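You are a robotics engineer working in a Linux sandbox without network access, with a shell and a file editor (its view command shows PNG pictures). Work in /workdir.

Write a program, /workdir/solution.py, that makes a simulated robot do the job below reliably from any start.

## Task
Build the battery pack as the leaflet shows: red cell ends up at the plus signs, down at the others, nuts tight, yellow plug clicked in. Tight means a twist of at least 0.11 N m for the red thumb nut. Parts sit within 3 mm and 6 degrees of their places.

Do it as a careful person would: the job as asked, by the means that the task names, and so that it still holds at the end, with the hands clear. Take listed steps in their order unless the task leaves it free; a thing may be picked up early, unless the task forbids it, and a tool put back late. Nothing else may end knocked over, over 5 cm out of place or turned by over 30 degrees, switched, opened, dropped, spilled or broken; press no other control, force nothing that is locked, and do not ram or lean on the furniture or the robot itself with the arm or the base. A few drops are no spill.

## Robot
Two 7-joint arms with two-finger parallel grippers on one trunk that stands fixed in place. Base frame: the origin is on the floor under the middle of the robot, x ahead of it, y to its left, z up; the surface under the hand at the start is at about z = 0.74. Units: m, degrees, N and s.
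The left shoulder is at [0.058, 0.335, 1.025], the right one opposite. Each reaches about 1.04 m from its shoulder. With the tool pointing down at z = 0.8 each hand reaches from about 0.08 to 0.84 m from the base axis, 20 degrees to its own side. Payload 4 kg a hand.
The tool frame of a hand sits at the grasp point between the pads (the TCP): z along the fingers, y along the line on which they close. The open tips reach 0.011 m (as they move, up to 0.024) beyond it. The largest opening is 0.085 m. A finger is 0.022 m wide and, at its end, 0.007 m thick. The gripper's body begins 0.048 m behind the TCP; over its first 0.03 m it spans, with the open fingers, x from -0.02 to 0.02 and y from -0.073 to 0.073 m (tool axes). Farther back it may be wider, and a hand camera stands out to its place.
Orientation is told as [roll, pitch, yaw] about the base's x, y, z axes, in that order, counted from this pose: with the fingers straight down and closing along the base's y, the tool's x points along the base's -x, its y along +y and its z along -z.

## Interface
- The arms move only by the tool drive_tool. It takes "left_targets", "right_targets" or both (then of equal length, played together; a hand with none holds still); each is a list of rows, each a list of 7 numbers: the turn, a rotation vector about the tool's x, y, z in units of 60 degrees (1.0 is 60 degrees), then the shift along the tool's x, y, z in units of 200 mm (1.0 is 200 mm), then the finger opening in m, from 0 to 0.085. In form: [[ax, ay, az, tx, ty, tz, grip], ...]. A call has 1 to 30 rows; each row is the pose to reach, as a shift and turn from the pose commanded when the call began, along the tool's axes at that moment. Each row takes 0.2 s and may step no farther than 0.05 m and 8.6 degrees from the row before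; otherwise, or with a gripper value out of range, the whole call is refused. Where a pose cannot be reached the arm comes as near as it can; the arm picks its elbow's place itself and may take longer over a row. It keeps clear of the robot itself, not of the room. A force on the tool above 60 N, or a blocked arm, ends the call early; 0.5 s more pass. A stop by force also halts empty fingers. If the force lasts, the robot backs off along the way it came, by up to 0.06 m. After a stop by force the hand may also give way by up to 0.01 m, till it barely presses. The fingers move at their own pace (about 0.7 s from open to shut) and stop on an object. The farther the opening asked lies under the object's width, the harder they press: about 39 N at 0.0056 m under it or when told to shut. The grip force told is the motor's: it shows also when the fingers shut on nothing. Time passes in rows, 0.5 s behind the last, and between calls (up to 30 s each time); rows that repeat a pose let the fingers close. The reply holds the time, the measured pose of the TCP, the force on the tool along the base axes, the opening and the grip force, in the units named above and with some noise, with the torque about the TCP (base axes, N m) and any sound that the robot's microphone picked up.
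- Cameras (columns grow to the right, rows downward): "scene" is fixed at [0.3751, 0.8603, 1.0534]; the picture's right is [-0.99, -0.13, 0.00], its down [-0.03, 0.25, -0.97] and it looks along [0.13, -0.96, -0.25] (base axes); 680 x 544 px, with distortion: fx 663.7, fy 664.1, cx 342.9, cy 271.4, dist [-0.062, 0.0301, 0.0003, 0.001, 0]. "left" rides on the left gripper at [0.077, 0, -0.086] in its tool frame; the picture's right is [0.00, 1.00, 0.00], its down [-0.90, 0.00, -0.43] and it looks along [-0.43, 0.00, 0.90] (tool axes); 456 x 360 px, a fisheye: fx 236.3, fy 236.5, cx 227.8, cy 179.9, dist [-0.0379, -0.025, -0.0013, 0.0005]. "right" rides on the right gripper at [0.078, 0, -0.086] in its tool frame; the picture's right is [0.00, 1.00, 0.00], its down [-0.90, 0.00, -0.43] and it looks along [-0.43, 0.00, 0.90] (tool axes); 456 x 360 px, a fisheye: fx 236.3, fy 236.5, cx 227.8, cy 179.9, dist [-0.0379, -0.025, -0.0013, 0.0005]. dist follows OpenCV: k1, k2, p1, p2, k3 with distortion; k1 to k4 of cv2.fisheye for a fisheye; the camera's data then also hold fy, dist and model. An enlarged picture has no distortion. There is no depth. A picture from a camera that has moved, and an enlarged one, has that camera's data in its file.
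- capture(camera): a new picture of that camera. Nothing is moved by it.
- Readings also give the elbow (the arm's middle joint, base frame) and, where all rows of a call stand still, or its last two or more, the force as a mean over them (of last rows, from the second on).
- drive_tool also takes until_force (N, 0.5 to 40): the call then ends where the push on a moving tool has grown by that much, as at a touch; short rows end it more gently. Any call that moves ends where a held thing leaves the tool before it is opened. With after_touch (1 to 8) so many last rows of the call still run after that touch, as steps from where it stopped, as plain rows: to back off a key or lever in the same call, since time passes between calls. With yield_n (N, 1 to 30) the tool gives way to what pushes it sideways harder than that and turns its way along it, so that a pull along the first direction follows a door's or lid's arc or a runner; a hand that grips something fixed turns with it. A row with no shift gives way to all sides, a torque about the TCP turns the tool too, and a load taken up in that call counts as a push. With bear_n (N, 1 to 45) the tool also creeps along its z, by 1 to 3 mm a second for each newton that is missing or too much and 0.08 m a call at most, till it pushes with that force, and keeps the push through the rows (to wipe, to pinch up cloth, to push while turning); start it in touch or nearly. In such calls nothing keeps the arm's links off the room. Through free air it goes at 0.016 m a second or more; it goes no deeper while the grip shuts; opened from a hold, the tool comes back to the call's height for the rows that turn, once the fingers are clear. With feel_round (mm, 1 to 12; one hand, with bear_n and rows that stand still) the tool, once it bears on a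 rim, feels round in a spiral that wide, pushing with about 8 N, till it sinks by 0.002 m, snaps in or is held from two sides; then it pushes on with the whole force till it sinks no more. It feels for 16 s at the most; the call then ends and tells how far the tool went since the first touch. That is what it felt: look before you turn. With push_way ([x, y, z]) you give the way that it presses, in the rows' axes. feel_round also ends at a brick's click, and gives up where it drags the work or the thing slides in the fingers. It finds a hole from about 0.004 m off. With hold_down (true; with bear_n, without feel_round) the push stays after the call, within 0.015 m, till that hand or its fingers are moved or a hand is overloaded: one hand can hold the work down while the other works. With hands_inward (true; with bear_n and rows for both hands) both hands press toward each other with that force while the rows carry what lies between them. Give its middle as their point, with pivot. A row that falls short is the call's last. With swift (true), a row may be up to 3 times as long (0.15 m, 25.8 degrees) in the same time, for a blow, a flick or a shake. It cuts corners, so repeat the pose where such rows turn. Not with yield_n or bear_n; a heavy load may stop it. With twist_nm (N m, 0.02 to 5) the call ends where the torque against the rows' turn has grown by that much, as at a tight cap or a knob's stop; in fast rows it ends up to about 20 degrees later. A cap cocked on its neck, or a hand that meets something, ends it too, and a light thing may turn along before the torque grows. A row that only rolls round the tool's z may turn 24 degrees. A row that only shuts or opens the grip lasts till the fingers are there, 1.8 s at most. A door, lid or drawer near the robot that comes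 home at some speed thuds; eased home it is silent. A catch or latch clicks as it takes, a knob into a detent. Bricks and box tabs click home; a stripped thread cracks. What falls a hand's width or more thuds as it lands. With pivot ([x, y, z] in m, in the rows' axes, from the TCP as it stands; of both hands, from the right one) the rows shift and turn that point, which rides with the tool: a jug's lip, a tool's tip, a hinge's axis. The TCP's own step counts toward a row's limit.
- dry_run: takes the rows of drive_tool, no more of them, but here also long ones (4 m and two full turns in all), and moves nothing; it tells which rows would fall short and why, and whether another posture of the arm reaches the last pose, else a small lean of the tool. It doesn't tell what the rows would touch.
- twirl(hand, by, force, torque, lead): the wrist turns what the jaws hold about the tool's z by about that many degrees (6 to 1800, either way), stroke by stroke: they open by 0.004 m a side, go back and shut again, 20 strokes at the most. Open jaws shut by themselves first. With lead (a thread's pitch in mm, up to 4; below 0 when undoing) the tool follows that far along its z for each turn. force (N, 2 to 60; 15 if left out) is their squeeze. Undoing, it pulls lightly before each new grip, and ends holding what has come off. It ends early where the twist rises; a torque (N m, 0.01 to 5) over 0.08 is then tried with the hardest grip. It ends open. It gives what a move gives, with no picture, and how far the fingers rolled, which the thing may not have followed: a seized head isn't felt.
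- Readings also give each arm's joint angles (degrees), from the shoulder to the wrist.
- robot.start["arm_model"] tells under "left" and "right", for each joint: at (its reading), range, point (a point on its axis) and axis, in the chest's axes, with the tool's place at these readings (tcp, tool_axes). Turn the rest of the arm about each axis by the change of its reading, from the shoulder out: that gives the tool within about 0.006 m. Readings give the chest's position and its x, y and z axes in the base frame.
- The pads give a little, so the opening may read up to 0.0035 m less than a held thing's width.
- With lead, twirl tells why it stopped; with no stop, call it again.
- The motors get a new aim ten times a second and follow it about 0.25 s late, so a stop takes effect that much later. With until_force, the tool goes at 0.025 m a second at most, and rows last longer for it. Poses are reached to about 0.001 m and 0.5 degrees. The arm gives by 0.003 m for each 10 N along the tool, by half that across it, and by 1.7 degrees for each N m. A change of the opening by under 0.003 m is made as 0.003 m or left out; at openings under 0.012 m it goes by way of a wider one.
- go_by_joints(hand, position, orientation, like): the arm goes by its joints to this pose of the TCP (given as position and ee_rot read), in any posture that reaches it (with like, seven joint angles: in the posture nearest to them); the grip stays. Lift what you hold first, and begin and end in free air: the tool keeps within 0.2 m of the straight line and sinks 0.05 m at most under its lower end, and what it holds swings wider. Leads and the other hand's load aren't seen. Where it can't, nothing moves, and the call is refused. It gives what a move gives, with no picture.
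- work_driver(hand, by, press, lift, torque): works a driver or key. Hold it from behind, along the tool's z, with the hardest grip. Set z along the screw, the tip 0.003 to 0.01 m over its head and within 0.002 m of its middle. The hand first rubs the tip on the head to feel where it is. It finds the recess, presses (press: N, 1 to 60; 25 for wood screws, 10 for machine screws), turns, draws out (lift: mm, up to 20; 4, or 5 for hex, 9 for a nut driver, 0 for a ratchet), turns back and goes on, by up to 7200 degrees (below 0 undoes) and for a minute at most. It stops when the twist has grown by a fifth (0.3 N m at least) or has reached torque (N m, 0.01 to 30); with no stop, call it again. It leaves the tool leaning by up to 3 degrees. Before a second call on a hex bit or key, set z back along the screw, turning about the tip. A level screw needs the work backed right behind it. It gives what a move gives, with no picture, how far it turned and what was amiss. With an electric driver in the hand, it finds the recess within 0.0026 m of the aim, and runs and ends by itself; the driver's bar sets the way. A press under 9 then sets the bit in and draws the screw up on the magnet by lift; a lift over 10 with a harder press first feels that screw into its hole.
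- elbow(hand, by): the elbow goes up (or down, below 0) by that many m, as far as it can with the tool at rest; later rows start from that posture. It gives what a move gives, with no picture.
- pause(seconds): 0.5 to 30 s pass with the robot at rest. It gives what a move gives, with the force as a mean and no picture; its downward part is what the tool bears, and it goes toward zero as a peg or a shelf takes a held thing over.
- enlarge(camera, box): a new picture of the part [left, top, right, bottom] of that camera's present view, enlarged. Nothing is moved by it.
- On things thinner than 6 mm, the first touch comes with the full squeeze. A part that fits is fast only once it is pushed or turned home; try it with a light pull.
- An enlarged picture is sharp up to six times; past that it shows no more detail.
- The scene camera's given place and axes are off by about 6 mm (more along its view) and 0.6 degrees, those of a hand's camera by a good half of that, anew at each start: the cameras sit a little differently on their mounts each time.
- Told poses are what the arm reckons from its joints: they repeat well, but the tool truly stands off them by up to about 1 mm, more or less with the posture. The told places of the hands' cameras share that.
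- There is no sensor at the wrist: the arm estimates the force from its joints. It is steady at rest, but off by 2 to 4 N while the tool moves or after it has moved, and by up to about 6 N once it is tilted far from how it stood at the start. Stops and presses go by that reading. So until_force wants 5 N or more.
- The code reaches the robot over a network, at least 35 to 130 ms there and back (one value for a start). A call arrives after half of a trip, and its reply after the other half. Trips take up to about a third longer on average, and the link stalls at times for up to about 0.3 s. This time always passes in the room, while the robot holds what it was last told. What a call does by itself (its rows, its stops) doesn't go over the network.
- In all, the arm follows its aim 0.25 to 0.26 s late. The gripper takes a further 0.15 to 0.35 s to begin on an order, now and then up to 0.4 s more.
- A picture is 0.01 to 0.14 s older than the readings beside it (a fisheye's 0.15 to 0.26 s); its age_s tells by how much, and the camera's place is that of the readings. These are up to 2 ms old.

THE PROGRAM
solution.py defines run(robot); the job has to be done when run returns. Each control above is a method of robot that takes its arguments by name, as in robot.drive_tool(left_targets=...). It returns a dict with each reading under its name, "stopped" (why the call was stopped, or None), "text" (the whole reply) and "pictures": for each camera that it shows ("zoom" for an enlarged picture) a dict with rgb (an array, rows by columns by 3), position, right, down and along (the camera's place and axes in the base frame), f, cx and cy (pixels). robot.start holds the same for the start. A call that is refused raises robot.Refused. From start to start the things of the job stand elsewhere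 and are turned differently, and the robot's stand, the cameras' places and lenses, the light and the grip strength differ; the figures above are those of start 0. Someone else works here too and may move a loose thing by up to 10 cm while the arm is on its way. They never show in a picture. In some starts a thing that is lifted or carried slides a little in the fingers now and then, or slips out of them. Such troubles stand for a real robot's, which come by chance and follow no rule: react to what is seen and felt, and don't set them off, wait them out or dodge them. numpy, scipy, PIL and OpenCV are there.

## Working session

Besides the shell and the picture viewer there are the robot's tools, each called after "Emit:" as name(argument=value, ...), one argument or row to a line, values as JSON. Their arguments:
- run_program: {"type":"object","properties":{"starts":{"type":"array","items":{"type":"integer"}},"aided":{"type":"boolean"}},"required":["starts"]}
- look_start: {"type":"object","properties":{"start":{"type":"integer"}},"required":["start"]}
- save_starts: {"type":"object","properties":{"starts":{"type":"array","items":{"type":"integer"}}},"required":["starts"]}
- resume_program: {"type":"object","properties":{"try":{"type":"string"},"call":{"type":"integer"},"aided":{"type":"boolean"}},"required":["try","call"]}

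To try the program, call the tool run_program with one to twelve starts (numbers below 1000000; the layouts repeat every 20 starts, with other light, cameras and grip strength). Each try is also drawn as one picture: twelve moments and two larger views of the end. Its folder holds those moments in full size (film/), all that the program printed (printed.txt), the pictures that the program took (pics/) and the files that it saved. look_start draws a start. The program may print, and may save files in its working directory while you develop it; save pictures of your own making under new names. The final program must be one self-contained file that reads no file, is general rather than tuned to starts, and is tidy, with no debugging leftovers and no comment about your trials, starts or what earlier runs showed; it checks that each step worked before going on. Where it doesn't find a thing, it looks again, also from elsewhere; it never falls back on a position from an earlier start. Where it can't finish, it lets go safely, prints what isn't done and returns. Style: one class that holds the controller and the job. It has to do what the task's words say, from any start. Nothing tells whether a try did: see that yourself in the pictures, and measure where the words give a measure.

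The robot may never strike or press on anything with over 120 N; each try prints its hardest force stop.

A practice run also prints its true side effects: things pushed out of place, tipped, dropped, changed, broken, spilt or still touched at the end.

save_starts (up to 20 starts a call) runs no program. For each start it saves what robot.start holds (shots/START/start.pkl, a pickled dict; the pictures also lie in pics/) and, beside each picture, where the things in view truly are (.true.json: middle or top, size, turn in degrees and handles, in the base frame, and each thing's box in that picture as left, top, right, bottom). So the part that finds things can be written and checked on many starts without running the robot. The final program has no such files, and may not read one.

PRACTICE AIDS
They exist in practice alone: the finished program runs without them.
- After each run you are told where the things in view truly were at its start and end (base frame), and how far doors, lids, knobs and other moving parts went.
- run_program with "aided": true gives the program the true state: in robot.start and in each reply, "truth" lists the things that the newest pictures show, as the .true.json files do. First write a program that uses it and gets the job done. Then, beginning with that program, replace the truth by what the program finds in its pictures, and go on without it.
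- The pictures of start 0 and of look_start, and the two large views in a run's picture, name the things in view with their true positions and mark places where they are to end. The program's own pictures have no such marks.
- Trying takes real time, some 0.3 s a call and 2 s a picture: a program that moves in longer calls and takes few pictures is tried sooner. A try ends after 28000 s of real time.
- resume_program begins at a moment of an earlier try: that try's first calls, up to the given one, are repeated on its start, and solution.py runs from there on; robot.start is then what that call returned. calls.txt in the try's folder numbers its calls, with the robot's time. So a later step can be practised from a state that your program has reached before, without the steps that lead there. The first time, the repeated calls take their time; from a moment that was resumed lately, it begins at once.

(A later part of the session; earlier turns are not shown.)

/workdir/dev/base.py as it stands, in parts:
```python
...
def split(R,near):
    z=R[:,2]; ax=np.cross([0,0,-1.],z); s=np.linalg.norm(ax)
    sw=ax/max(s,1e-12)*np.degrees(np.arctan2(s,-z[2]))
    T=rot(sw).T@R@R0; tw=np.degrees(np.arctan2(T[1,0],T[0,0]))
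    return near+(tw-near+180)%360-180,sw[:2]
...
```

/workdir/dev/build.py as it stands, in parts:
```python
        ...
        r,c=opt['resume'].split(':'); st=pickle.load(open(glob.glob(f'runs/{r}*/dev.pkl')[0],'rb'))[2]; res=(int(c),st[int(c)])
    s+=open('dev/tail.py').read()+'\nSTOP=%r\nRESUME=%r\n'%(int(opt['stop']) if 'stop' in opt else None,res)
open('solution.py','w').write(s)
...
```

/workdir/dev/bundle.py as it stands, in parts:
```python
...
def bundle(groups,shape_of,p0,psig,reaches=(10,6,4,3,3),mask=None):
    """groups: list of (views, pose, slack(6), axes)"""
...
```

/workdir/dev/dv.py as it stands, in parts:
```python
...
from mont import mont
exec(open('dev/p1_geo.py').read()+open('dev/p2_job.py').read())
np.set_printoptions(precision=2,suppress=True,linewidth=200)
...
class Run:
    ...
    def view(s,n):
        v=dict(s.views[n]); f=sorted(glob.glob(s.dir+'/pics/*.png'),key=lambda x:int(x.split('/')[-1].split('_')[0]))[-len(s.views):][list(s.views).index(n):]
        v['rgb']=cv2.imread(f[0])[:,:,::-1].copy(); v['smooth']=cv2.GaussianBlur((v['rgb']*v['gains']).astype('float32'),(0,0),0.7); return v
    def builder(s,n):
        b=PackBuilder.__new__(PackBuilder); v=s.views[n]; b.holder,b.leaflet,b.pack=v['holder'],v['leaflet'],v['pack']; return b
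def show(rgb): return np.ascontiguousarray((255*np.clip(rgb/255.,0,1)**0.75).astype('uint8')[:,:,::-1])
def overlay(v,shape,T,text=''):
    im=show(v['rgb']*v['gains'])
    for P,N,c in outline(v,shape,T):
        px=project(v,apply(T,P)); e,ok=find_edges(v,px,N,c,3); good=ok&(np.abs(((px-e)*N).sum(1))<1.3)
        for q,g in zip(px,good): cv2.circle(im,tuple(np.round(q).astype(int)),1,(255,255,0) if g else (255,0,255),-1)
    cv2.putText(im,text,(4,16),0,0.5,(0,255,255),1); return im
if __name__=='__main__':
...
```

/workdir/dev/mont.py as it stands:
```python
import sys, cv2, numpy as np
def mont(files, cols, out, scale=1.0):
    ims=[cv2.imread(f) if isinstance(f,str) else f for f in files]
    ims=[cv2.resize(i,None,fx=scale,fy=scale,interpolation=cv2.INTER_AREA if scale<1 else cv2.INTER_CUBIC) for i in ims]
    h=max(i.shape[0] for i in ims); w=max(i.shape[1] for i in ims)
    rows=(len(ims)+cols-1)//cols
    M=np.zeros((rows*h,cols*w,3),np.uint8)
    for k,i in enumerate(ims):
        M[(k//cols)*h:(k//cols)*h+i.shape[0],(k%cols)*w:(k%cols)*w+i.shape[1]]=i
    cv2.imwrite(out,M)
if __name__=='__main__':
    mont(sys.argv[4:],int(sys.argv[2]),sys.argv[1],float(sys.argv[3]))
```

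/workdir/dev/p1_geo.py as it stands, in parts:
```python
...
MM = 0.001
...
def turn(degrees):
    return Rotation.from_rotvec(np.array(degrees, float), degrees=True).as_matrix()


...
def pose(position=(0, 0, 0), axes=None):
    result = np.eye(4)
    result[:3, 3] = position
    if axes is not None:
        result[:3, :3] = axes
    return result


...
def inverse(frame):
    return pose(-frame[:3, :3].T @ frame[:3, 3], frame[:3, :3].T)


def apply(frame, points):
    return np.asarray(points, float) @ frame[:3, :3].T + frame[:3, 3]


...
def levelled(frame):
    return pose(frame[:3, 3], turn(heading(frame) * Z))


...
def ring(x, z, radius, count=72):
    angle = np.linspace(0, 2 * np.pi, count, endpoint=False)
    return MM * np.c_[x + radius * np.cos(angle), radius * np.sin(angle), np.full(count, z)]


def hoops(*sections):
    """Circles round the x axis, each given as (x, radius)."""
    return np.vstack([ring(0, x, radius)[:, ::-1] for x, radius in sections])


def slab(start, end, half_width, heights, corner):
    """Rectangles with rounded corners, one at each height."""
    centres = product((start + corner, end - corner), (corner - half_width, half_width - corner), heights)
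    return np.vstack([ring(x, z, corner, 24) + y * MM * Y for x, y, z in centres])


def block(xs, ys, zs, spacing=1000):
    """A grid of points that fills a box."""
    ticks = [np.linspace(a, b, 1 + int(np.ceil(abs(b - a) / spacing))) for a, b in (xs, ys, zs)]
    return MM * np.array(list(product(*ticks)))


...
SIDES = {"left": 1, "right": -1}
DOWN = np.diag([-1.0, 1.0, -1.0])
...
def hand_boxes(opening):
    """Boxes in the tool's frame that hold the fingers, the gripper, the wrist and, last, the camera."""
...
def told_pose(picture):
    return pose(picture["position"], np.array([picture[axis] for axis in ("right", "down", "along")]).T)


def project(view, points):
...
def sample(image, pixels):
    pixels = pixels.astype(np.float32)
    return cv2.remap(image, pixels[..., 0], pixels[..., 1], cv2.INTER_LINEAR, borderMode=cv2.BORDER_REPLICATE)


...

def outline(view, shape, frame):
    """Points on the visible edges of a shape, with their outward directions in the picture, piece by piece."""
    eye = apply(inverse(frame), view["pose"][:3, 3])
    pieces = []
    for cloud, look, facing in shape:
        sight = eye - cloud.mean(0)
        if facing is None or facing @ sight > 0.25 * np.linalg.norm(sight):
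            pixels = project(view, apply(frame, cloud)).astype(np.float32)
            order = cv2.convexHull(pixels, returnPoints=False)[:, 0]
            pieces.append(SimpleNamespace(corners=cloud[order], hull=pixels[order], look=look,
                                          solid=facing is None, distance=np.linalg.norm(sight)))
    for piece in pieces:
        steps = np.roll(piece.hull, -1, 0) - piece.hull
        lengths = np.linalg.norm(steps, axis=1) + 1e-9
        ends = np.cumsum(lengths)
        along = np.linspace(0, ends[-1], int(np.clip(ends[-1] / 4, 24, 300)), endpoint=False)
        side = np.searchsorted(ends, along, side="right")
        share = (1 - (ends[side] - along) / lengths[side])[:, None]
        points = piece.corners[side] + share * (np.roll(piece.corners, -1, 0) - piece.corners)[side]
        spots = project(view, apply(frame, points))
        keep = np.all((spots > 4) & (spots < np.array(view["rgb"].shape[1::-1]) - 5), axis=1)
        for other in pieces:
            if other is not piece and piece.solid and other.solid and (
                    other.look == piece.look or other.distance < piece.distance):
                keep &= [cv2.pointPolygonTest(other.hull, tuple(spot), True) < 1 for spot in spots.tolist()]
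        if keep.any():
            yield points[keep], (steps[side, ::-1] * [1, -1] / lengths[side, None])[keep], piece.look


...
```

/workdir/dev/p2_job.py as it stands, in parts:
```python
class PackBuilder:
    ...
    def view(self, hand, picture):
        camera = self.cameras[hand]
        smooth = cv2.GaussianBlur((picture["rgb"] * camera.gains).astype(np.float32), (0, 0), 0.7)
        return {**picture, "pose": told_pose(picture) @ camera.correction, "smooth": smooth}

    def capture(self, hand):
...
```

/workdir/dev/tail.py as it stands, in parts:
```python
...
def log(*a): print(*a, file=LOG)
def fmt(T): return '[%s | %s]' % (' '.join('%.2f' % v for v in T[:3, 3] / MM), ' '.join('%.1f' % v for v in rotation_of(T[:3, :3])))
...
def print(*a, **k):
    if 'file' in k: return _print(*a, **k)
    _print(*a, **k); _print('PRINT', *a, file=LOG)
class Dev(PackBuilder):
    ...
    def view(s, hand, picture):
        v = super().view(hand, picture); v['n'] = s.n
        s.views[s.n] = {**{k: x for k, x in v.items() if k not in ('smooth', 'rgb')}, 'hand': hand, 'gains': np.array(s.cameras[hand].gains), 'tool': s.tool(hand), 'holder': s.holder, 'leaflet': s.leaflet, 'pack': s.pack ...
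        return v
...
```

```bash
cd /workdir && python3 dev/dv.py 009 292 294 295 296 314 316 325 352 376 418 460 461; cat runs/009*/printed.txt | grep -v -E "^(left_|right_|chest)" | cut -c1-700 | head -50
```

```text
short cell 1.6097782726881569
short cell 0.8388720931176152
short cell 1.403484055798156
short cell 0.87168033178353
short cell 0.6866653828764271
short cell 0.8435834138147378
Trouble: the frame slipped out of the right hand
Trouble: the frame is no longer where it was
short frame 20.84352271139334
short link 0.6972949989310067
short link 1.023968442665506
short link 2.318394536112713
short cover 1.628817692006173
short nut 1.0626293947748593
None ['t: 835.7', 'fingers rolled: 870.0', 'strokes: 6'] 102.01142756468096
None ['t: 906.8', 'fingers rolled: 900.0', 'strokes: 6'] 100.611427564681
the twist at the wrist rose to the torque asked for ['t: 956.1', 'fingers rolled: 399.0', 'strokes: 5', 'stopped: the twist at the wrist rose to the torque asked for'] 99.71142756468099
short nut -3.2671638141118535
None ['t: 1092.0', 'fingers rolled: 950.0', 'strokes: 6'] 102.31124575881789
None ['t: 1162.2', 'fingers rolled: 900.0', 'strokes: 6'] 101.51124575881786
the twist at the wrist rose to the torque asked for ['t: 1201.0', 'fingers rolled: 322.0', 'strokes: 4', 'stopped: the twist at the wrist rose to the torque asked for'] 100.91124575881793
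short plug 9.893326086103716 t: 1271.4
right joints allow a turn about the tool's z of: [120.0, -320.0]
stopped in row 6 (right hand): the force on the tool changed by as much as was asked; the commanded pose now lies on the row's line, as far along as the tool got
short plug 9.762321859154934 t: 1273.2
right joints allow a turn about the tool's z of: [120.0, -320.0]
stopped in row 6 (right hand): the force on the tool changed by as much as was asked; the commanded pose now lies on the row's line, as far along as the tool got
short plug 9.753388817600463 t: 1275.5
right joints allow a turn about the tool's z of: [120.0, -320.0]
stopped in row 8 (right hand): the force on the tool changed by as much as was asked; the commanded pose now lies on the row's line, as far along as the tool got
```

View /workdir/dev/m.png

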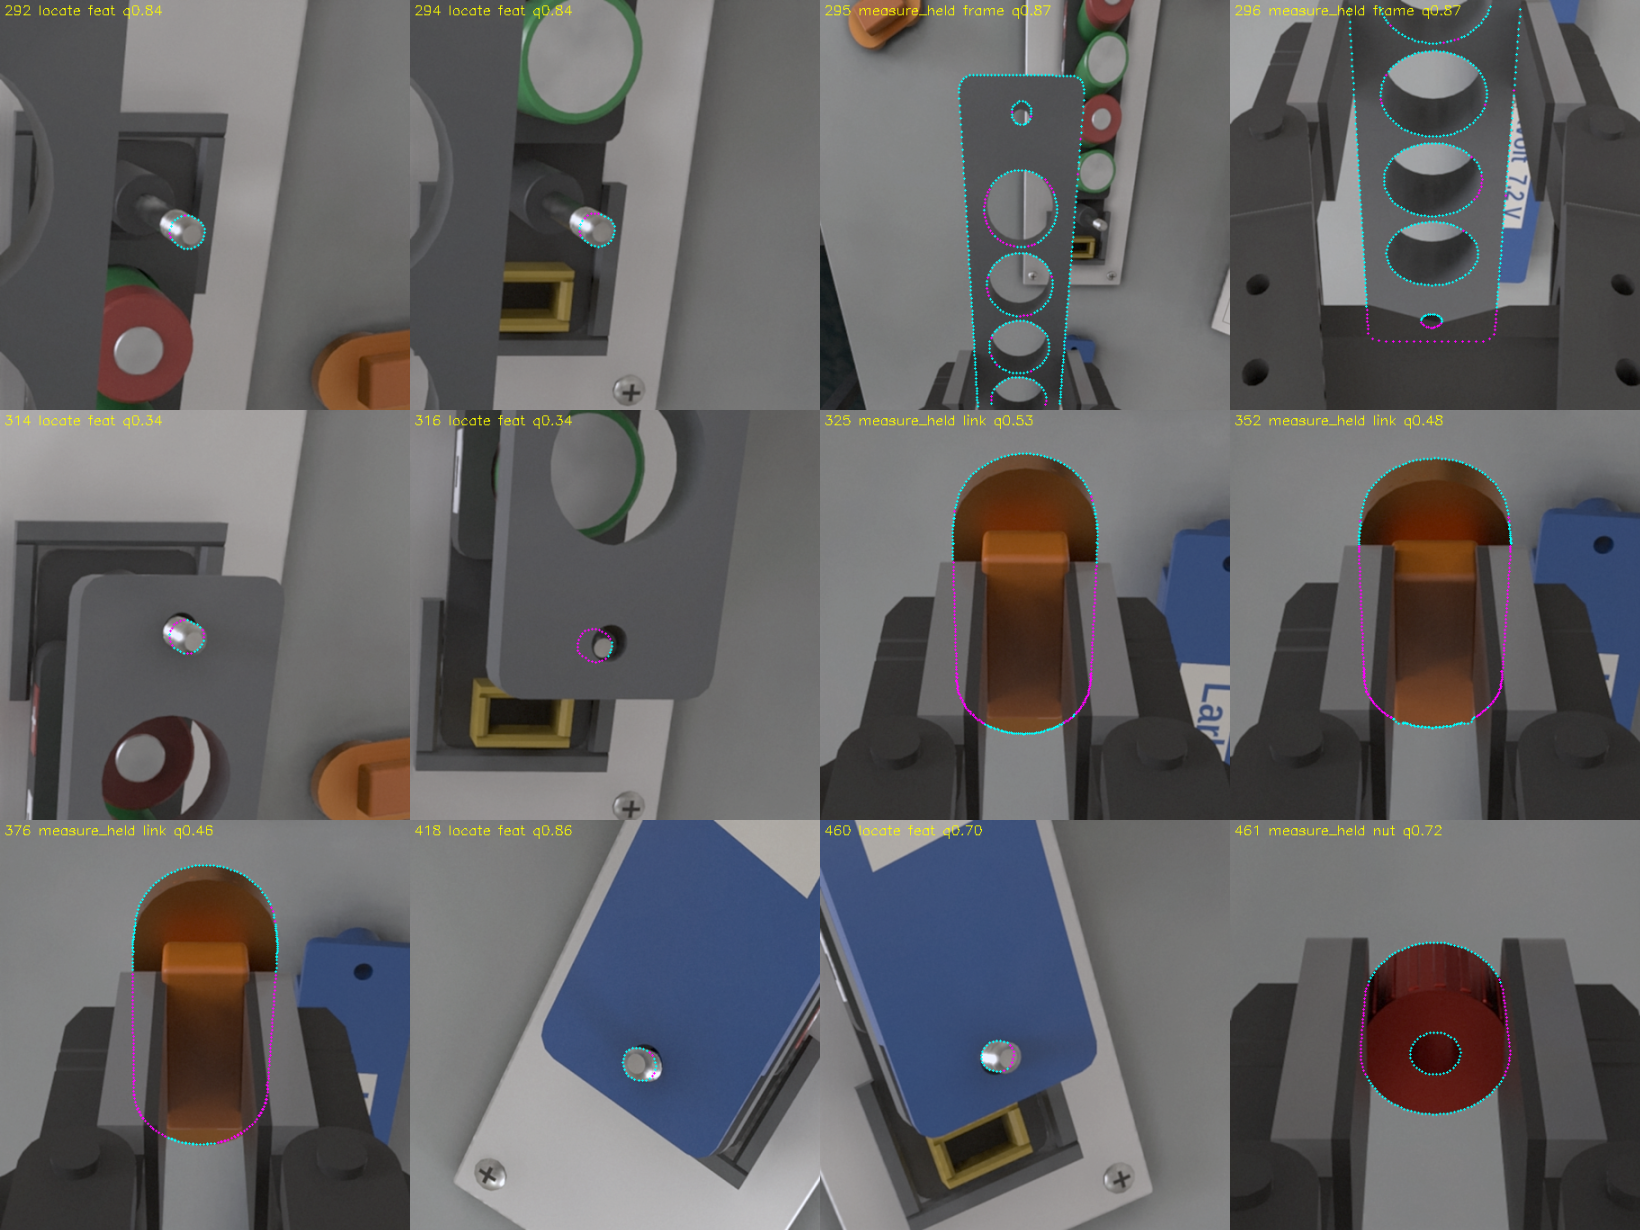

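```bash
cd /workdir && cp -r dev dev_ctx2_backup && python3 - <<'E'
import re
p=open('dev/p1_geo.py').read()
p=p.replace('''        keep = np.all((spots > 4) & (spots < np.array(view["rgb"].shape[1::-1]) - 5), axis=1)
''','''        keep = np.all((spots > 4) & (spots < np.array(view["rgb"].shape[1::-1]) - 5), axis=1)
        keep &= sample(view["fingers"], spots[None])[0] == 0
''')
p=p.replace('''def outline(view, shape, frame):''','''def finger_mask(view, hands):
    """Where a picture shows fingers or the shade right beside them. hands lists tool poses and openings."""
    mask = np.zeros(view["rgb"].shape[:2], np.uint8)
    for tool, opening in hands:
        for box in hand_boxes(opening - 1)[:4]:
            corners = apply(tool, block(*box))
            if apply(inverse(view["pose"]), corners)[:, 2].min() > 30 * MM:
                cv2.fillConvexPoly(mask, cv2.convexHull(np.round(project(view, corners)).astype(np.int32)), 255)
    return mask


def outline(view, shape, frame):''')
open('dev/p1_geo.py','w').write(p)
j=open('dev/p2_job.py').read()
j=j.replace('''        return {**picture, "pose": told_pose(picture) @ camera.correction, "smooth": smooth}
''','''        view = {**picture, "pose": told_pose(picture) @ camera.correction, "smooth": smooth}
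        hands = [(self.tool(side), self.readings[side + "_opening"] / MM) for side in SIDES]
        return {**view, "fingers": finger_mask(view, hands)}
''')
open('dev/p2_job.py','w').write(j)
t=open('dev/tail.py').read()
t=t.replace("if k not in ('smooth', 'rgb')}, 'hand': hand,","if k not in ('smooth', 'rgb', 'fingers')}, 'hand': hand, 'hands': [(s.tool(h), s.readings[h + '_opening'] / MM) for h in SIDES],")
open('dev/tail.py','w').write(t)
d=open('dev/dv.py').read()
d=d.replace("(0,0),0.7); return v","(0,0),0.7)\n        v['fingers']=finger_mask(v,v['hands'] if 'hands' in v else s.old_hands(n)); return v\n    def old_hands(s,n):\n        import re\n        H={}\n        for l in open(s.dir+'/log.txt'):\n            m=re.match(r'(\\d+) t\\d+ \\S+ (\\w) \\d+ \\[(.*?)\\] \\[(.*?)\\] F .* o([\\d.]+) j4',l)\n            if m and int(m[1])<=n: H[m[2]]=(pose(np.array(m[3].split(),float)*MM,Rotation.from_euler('xyz',eval(m[4]),degrees=True).as_matrix()@DOWN),float(m[5]))\n        return list(H.values())")
d=d.replace("    cv2.putText(im,text","    cv2.drawContours(im,cv2.findContours(v['fingers'],cv2.RETR_LIST,cv2.CHAIN_APPROX_SIMPLE)[0],-1,(0,160,0),1)\n    cv2.putText(im,text")
open('dev/dv.py','w').write(d)
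E
cat > dev/b_plug.py <<'E'
import sys; sys.path.insert(0,'dev')
from bundle import *
r=Run('009')
def rbox(a,b,w,t,c):
    return np.vstack([slab(a+c-c*np.cos(k),b-c+c*np.cos(k),w-c+c*np.cos(k),(-(t-c+c*np.sin(k)),t-c+c*np.sin(k)),max(c*np.cos(k),0.01)) for k in np.radians([0,22,45,68,90])])
def torus(x,R,r):
    return np.vstack([ring(x,r*np.sin(k),R+r*np.cos(k),36) for k in np.radians([-90,-60,-30,0,30,60,90])])
def shape_of(p):
    Ln,wn,tn,c,Lb,wb,tb,rr,lx,R,r2=p
    t=torus(lx,R,r2)
    return [(np.vstack([slab(-Ln+c,0,wn,(-tn,tn),0.01),slab(-Ln,-Ln+c,wn-c,(c-tn,tn-c),0.01)]),'yellow',None),(rbox(0,Lb,wb,tb,rr),'yellow',None),(t,'red',None)]
F={f[2][0]:f[-1][0] for f in r.fits if f[1]=='plug' and f[-1][1]>0.45}
flat=levelled(F[477]); flat[2,3]=0.7457
V={n:r.view(n) for n in (475,477,484,487,499)}
tl=V[484]['tool']; held=tl@inverse(pose((-0.013,0,0.020),DOWN))
tr=V[499]['tool']
h2=tr@pose(axes=DOWN)@pose((-0.001,0,-0.031),turn(-66.8*Y))
G=[([V[475]],flat,(3,3,.1,.2,.2,5),np.eye(3)),([V[477]],flat,(3,3,.1,.2,.2,5),np.eye(3)),([V[484]],held,(.5,.5,.5,.3,.3,.3),tl[:3,:3]),([V[487]],held,(1,1,1,1,.3,1),tl[:3,:3]),([V[499]],h2,(4,1,4,.7,1,.7),tr[:3,:3])]
p,Ts=bundle(G,shape_of,[12,8,4,.8,20,10,6,1.5,21,5,1.5],[2,1,1,.5,2,1,1,.5,2,2,.05],(30,20,12,6,4,3))
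print(p)
ims=[]
for g,T in zip(G,Ts):
    print(fmt(T),fmt(inverse(g[1])@T)); im=overlay(g[0][0],shape_of(p),T)
    Ln,wn,tn,c=p[:4]
    for a,b in (((-Ln,-wn+c,tn-c),(-Ln,wn-c,tn-c)),((-Ln+c,-wn,tn),(-Ln+c,wn,tn)),((0,-wn,tn),(0,wn,tn))):
        q=project(g[0][0],apply(T,MM*np.linspace(a,b,12)))
        for k in q: cv2.circle(im,tuple(np.round(k).astype(int)),1,(0,0,255),-1)
    ims.append(im)
print(fmt(pose(axes=DOWN)@inverse(tr)@Ts[-1]))
mont(ims,3,'dev/m.png',1.2)
E
python3 dev/b_plug.py
```

```text
[12.05  7.99  3.98  0.77 19.93  9.99  6.02  1.68 20.65  4.83  1.53]
[559.56 181.95 745.68 | -0.1 0.1 53.7] [-0.72 0.21 -0.02 | -0.1 0.1 -0.1]
[559.81 181.90 745.71 | 0.0 0.0 53.8] [-0.61 -0.02 0.01 | 0.1 0.0 -0.0]
[499.89 0.62 900.59 | -35.4 -35.7 -85.2] [-0.26 -0.12 0.12 | 0.1 -0.4 -0.1]
[500.11 0.99 901.38 | -34.8 -35.5 -85.6] [0.05 0.10 0.93 | 0.3 0.2 -0.4]
[551.47 -83.53 864.88 | 49.8 -54.8 74.1] [1.16 -0.26 1.83 | -0.2 -1.1 0.4]
[-2.22 -0.26 -29.22 | -0.5 -67.9 0.2]
```

View /workdir/dev/m.png

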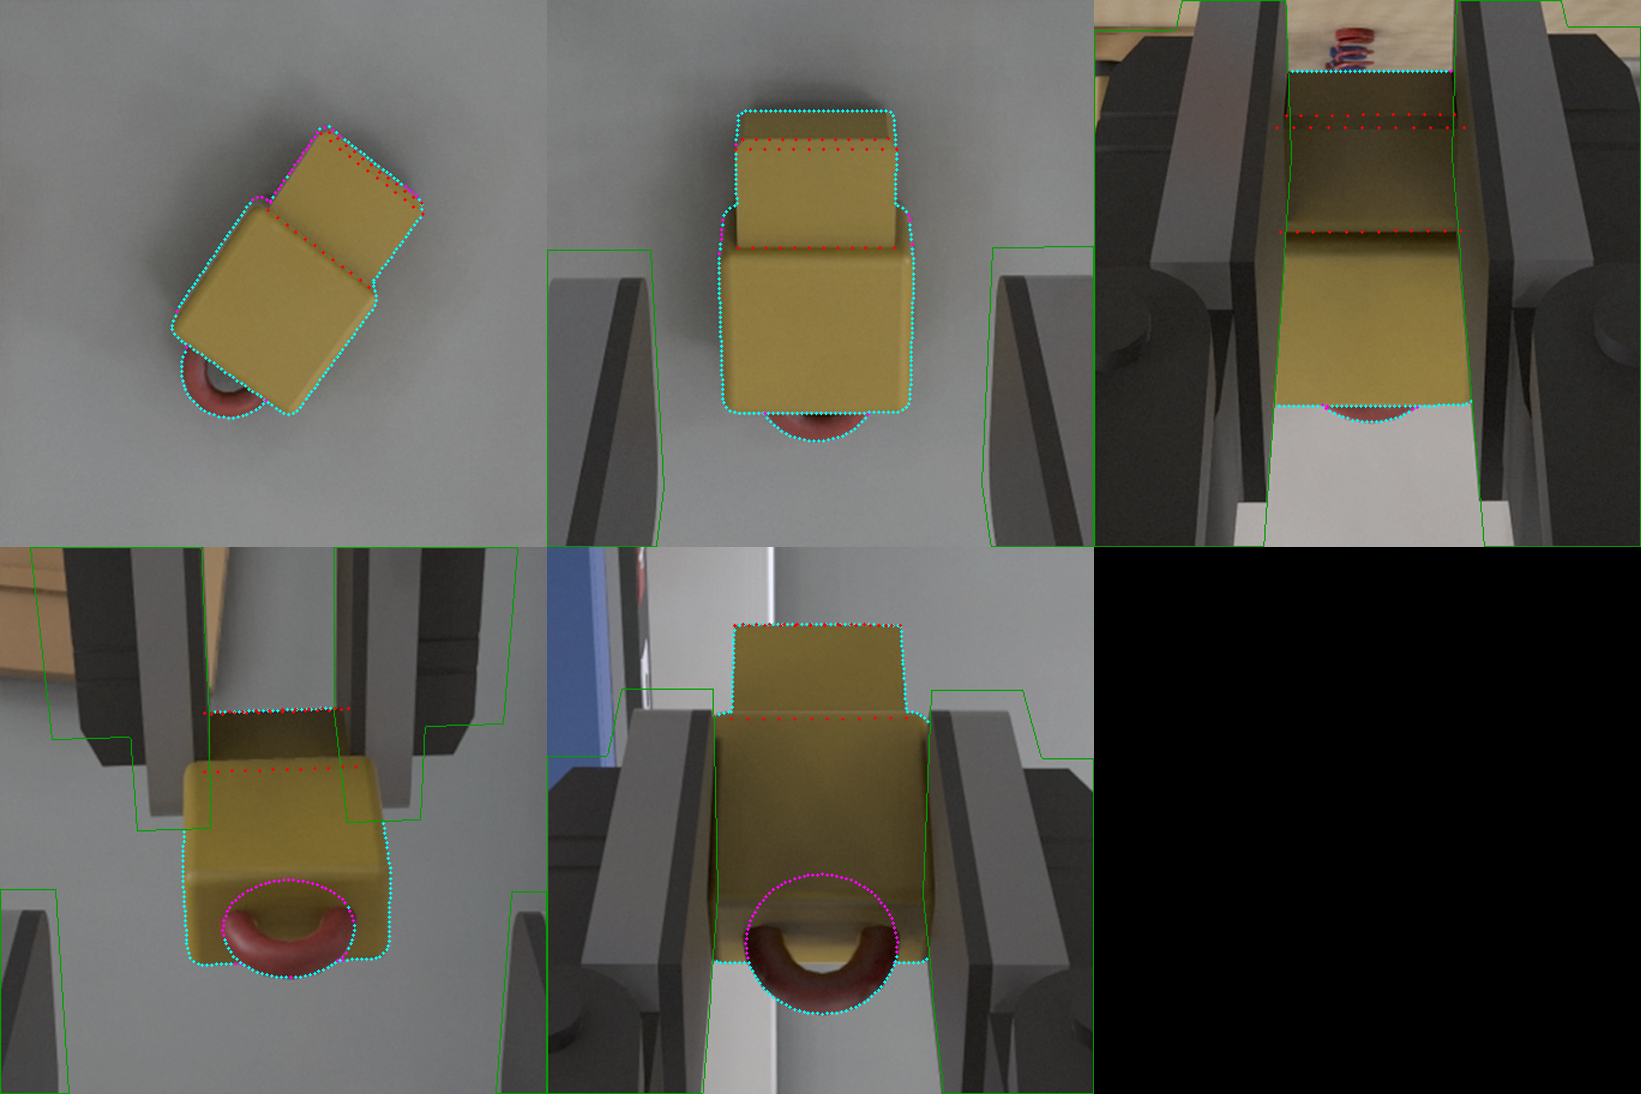

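```bash
cd /workdir && cat > dev/b_rest.py <<'E'
import sys; sys.path.insert(0,'dev')
from bundle import *
r=Run('009'); kind=sys.argv[1]
best={}
for f in r.fits:
    if f[1]==kind and f[-1][1]>0.45 and (f[2][0] not in best or f[-1][1]>best[f[2][0]][-1][1]): best[f[2][0]]=f
G=[]
for n,f in best.items():
    V=[r.view(k) for k in f[2]]; T=f[-1][0]
    if f[0] in('<genexpr>','fit_loose'):
        if kind=='frame' and n in (276,): continue
        T=levelled(T); T[2,3]=0.740+{'cell':0.019}.get(kind,0); G.append((V,T,(3,3,.2,.2,.2,3),np.eye(3)))
    elif f[0]=='measure_held': G.append((V,T,(1.5,1,1.5,.5,.5,.5),V[0]['tool'][:3,:3]))
    else: G.append((V,T,(2,2,2,1,1,1),np.eye(3)))
if kind=='cell':
    G=G[5:10]+G[15:20]
    def shape_of(p):
        R,L,c,b,rb,hb,rd,hd=p
        return [(hoops((-L,R-c),(-L+c,R),(b,R)),'green',None),(hoops((b,R),(L-c,R),(L,R-c)),'red',None),(hoops((hb,rb)),'bare',X),(hoops((-hd,rd)),'bare',-X)]
    p0,ps=[11.2,21,.5,11,5,21.7,9.5,21],[1,1,.3,1,1,1,1,1]
elif kind=='link':
    def shape_of(p):
        R,x,z0,z1,hl,hw,hz,c,zf,Rf=p
        return ([(slab(-x-R,x+R,R,(z0,z1),R-.05),'copper',None),(slab(-hl,hl,hw,(z1,hz),max(c,.05)),'copper',None)]+[(np.vstack([ring(k,zf,Rf),ring(k,z1,Rf)]),'copper',None) for k in(-x,x)])
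    p0,ps=[10.55,13,5.1,6.5,13.8,5.75,14.6,.8,1,10.55],[1,1,1,1,1,1,1,.3,1,1]
elif kind=='nut':
    def shape_of(p):
        R,z0,z1,h=p
        return [(np.vstack([ring(0,z0,R),ring(0,z1,R)]),'red',None),(ring(0,z1,h),'dark',Z)]
    p0,ps=[8,3,13,2.7],[1,2,1,1]
p,Ts=bundle(G,shape_of,p0,ps,(8,5,3))
print(p)
ims=[]
for g,T in zip(G,Ts): print(g[0][0]['n'],fmt(T),fmt(inverse(g[1])@T)); ims.append(overlay(g[0][0],shape_of(p),T))
mont(ims[:10],5 if len(ims)>8 else 4,f'dev/m_{kind}.png',0.8)
E
(time python3 dev/b_rest.py cell) > /tmp/c.txt 2>&1 & python3 dev/b_rest.py link; python3 dev/b_rest.py nut; wait; cat /tmp/c.txt
```

```text
[10.58 12.97  6.59  7.08 14.04  5.65 14.86  0.83  1.62 10.53]
306 [730.32 -350.98 739.72 | -0.1 0.0 38.5] [0.11 0.47 -0.28 | -0.1 0.0 0.2]
308 [730.81 -350.93 740.15 | -0.0 0.0 38.6] [-0.16 -0.00 0.15 | -0.0 0.0 -0.0]
325 [531.52 -160.11 872.98 | 0.2 -0.1 85.1] [0.02 0.00 -0.60 | 0.0 0.3 -0.0]
339 [687.27 19.01 740.04 | -0.2 -0.0 3.7] [-0.08 0.43 0.04 | -0.2 -0.0 -0.2]
341 [687.13 18.98 740.25 | 0.0 0.1 3.7] [0.32 0.01 0.25 | 0.0 0.1 -0.0]
352 [545.79 -164.78 871.29 | 6.4 5.8 -94.6] [-0.23 0.04 -0.33 | -0.0 0.0 0.2]
365 [480.22 9.61 739.79 | -0.1 0.0 22.1] [0.12 0.56 -0.21 | -0.1 0.0 0.2]
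367 [480.50 9.55 740.19 | -0.0 0.1 22.1] [-0.13 -0.01 0.19 | 0.0 0.1 -0.0]
376 [546.46 -161.34 873.14 | -0.3 -0.0 85.0] [0.04 -0.23 -0.47 | -0.1 0.4 1.0]
[ 8.    3.29 13.2   2.73]
410 [708.49 274.06 739.94 | 0.1 -0.0 -6.7] [-0.31 -2.08 -0.06 | 0.1 0.0 -0.1]
412 [708.66 273.75 739.84 | -0.0 0.0 -1.1] [-0.02 -0.22 -0.16 | -0.0 0.0 0.5]
419 [545.82 123.43 877.33 | -0.1 0.1 29.9] [-0.02 -0.14 -0.09 | -0.2 0.1 -0.0]
432 [599.39 343.50 739.97 | 0.1 0.0 -51.4] [1.13 -0.29 -0.03 | 0.1 0.1 -0.4]
436 [599.31 343.57 740.05 | -0.1 -0.1 -71.3] [-0.01 -0.03 0.05 | -0.0 -0.1 -0.3]
451 [534.40 -15.06 739.97 | -0.0 -0.1 130.1] [-0.79 0.58 -0.03 | -0.1 -0.0 0.1]
454 [534.35 -15.02 740.24 | -0.1 0.2 142.9] [0.18 -0.06 0.24 | 0.1 0.1 0.6]
461 [525.44 -152.75 878.18 | -0.1 0.2 -120.0] [-0.14 0.01 -0.07 | 0.0 0.3 -0.0]
[11.16 21.05  0.69 10.95  4.92 21.66  9.42 21.11]
86 [469.54 120.69 758.58 | -0.0 -0.1 -7.8] [-0.33 -0.04 -0.42 | -0.0 -0.1 0.3]
88 [469.56 120.31 759.36 | 0.0 0.3 -7.9] [-0.05 0.03 0.36 | -0.0 0.3 -0.0]
95 [499.95 0.74 900.53 | -34.7 -34.7 -85.1] [-0.46 0.00 0.56 | 0.0 0.5 0.0]
98 [499.99 -1.24 903.71 | -36.6 -34.3 -85.8] [0.65 -0.05 0.27 | -0.3 -0.2 0.1]
110 [545.07 -160.49 878.67 | -73.4 -66.7 -72.7] [0.65 -0.00 0.39 | 0.0 -0.1 -0.0]
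156 [480.95 204.18 758.72 | -0.0 -0.0 -7.9] [-0.05 0.01 -0.28 | -0.0 -0.0 0.1]
158 [481.14 204.05 759.54 | -0.0 -0.4 -7.8] [0.10 0.00 0.54 | -0.0 -0.4 0.0]
164 [500.56 -0.55 898.97 | -34.4 34.5 85.8] [0.41 -0.01 0.47 | -0.0 -0.0 0.0]
167 [500.65 -2.21 901.37 | -33.8 36.2 84.6] [-0.88 0.02 0.42 | 0.4 0.3 -0.0]
180 [546.59 -160.48 878.90 | -66.2 71.8 65.3] [-0.65 0.01 0.44 | -0.0 0.3 -0.0]

real	0m53.300s
user	0m51.216s
sys	0m0.329s
```

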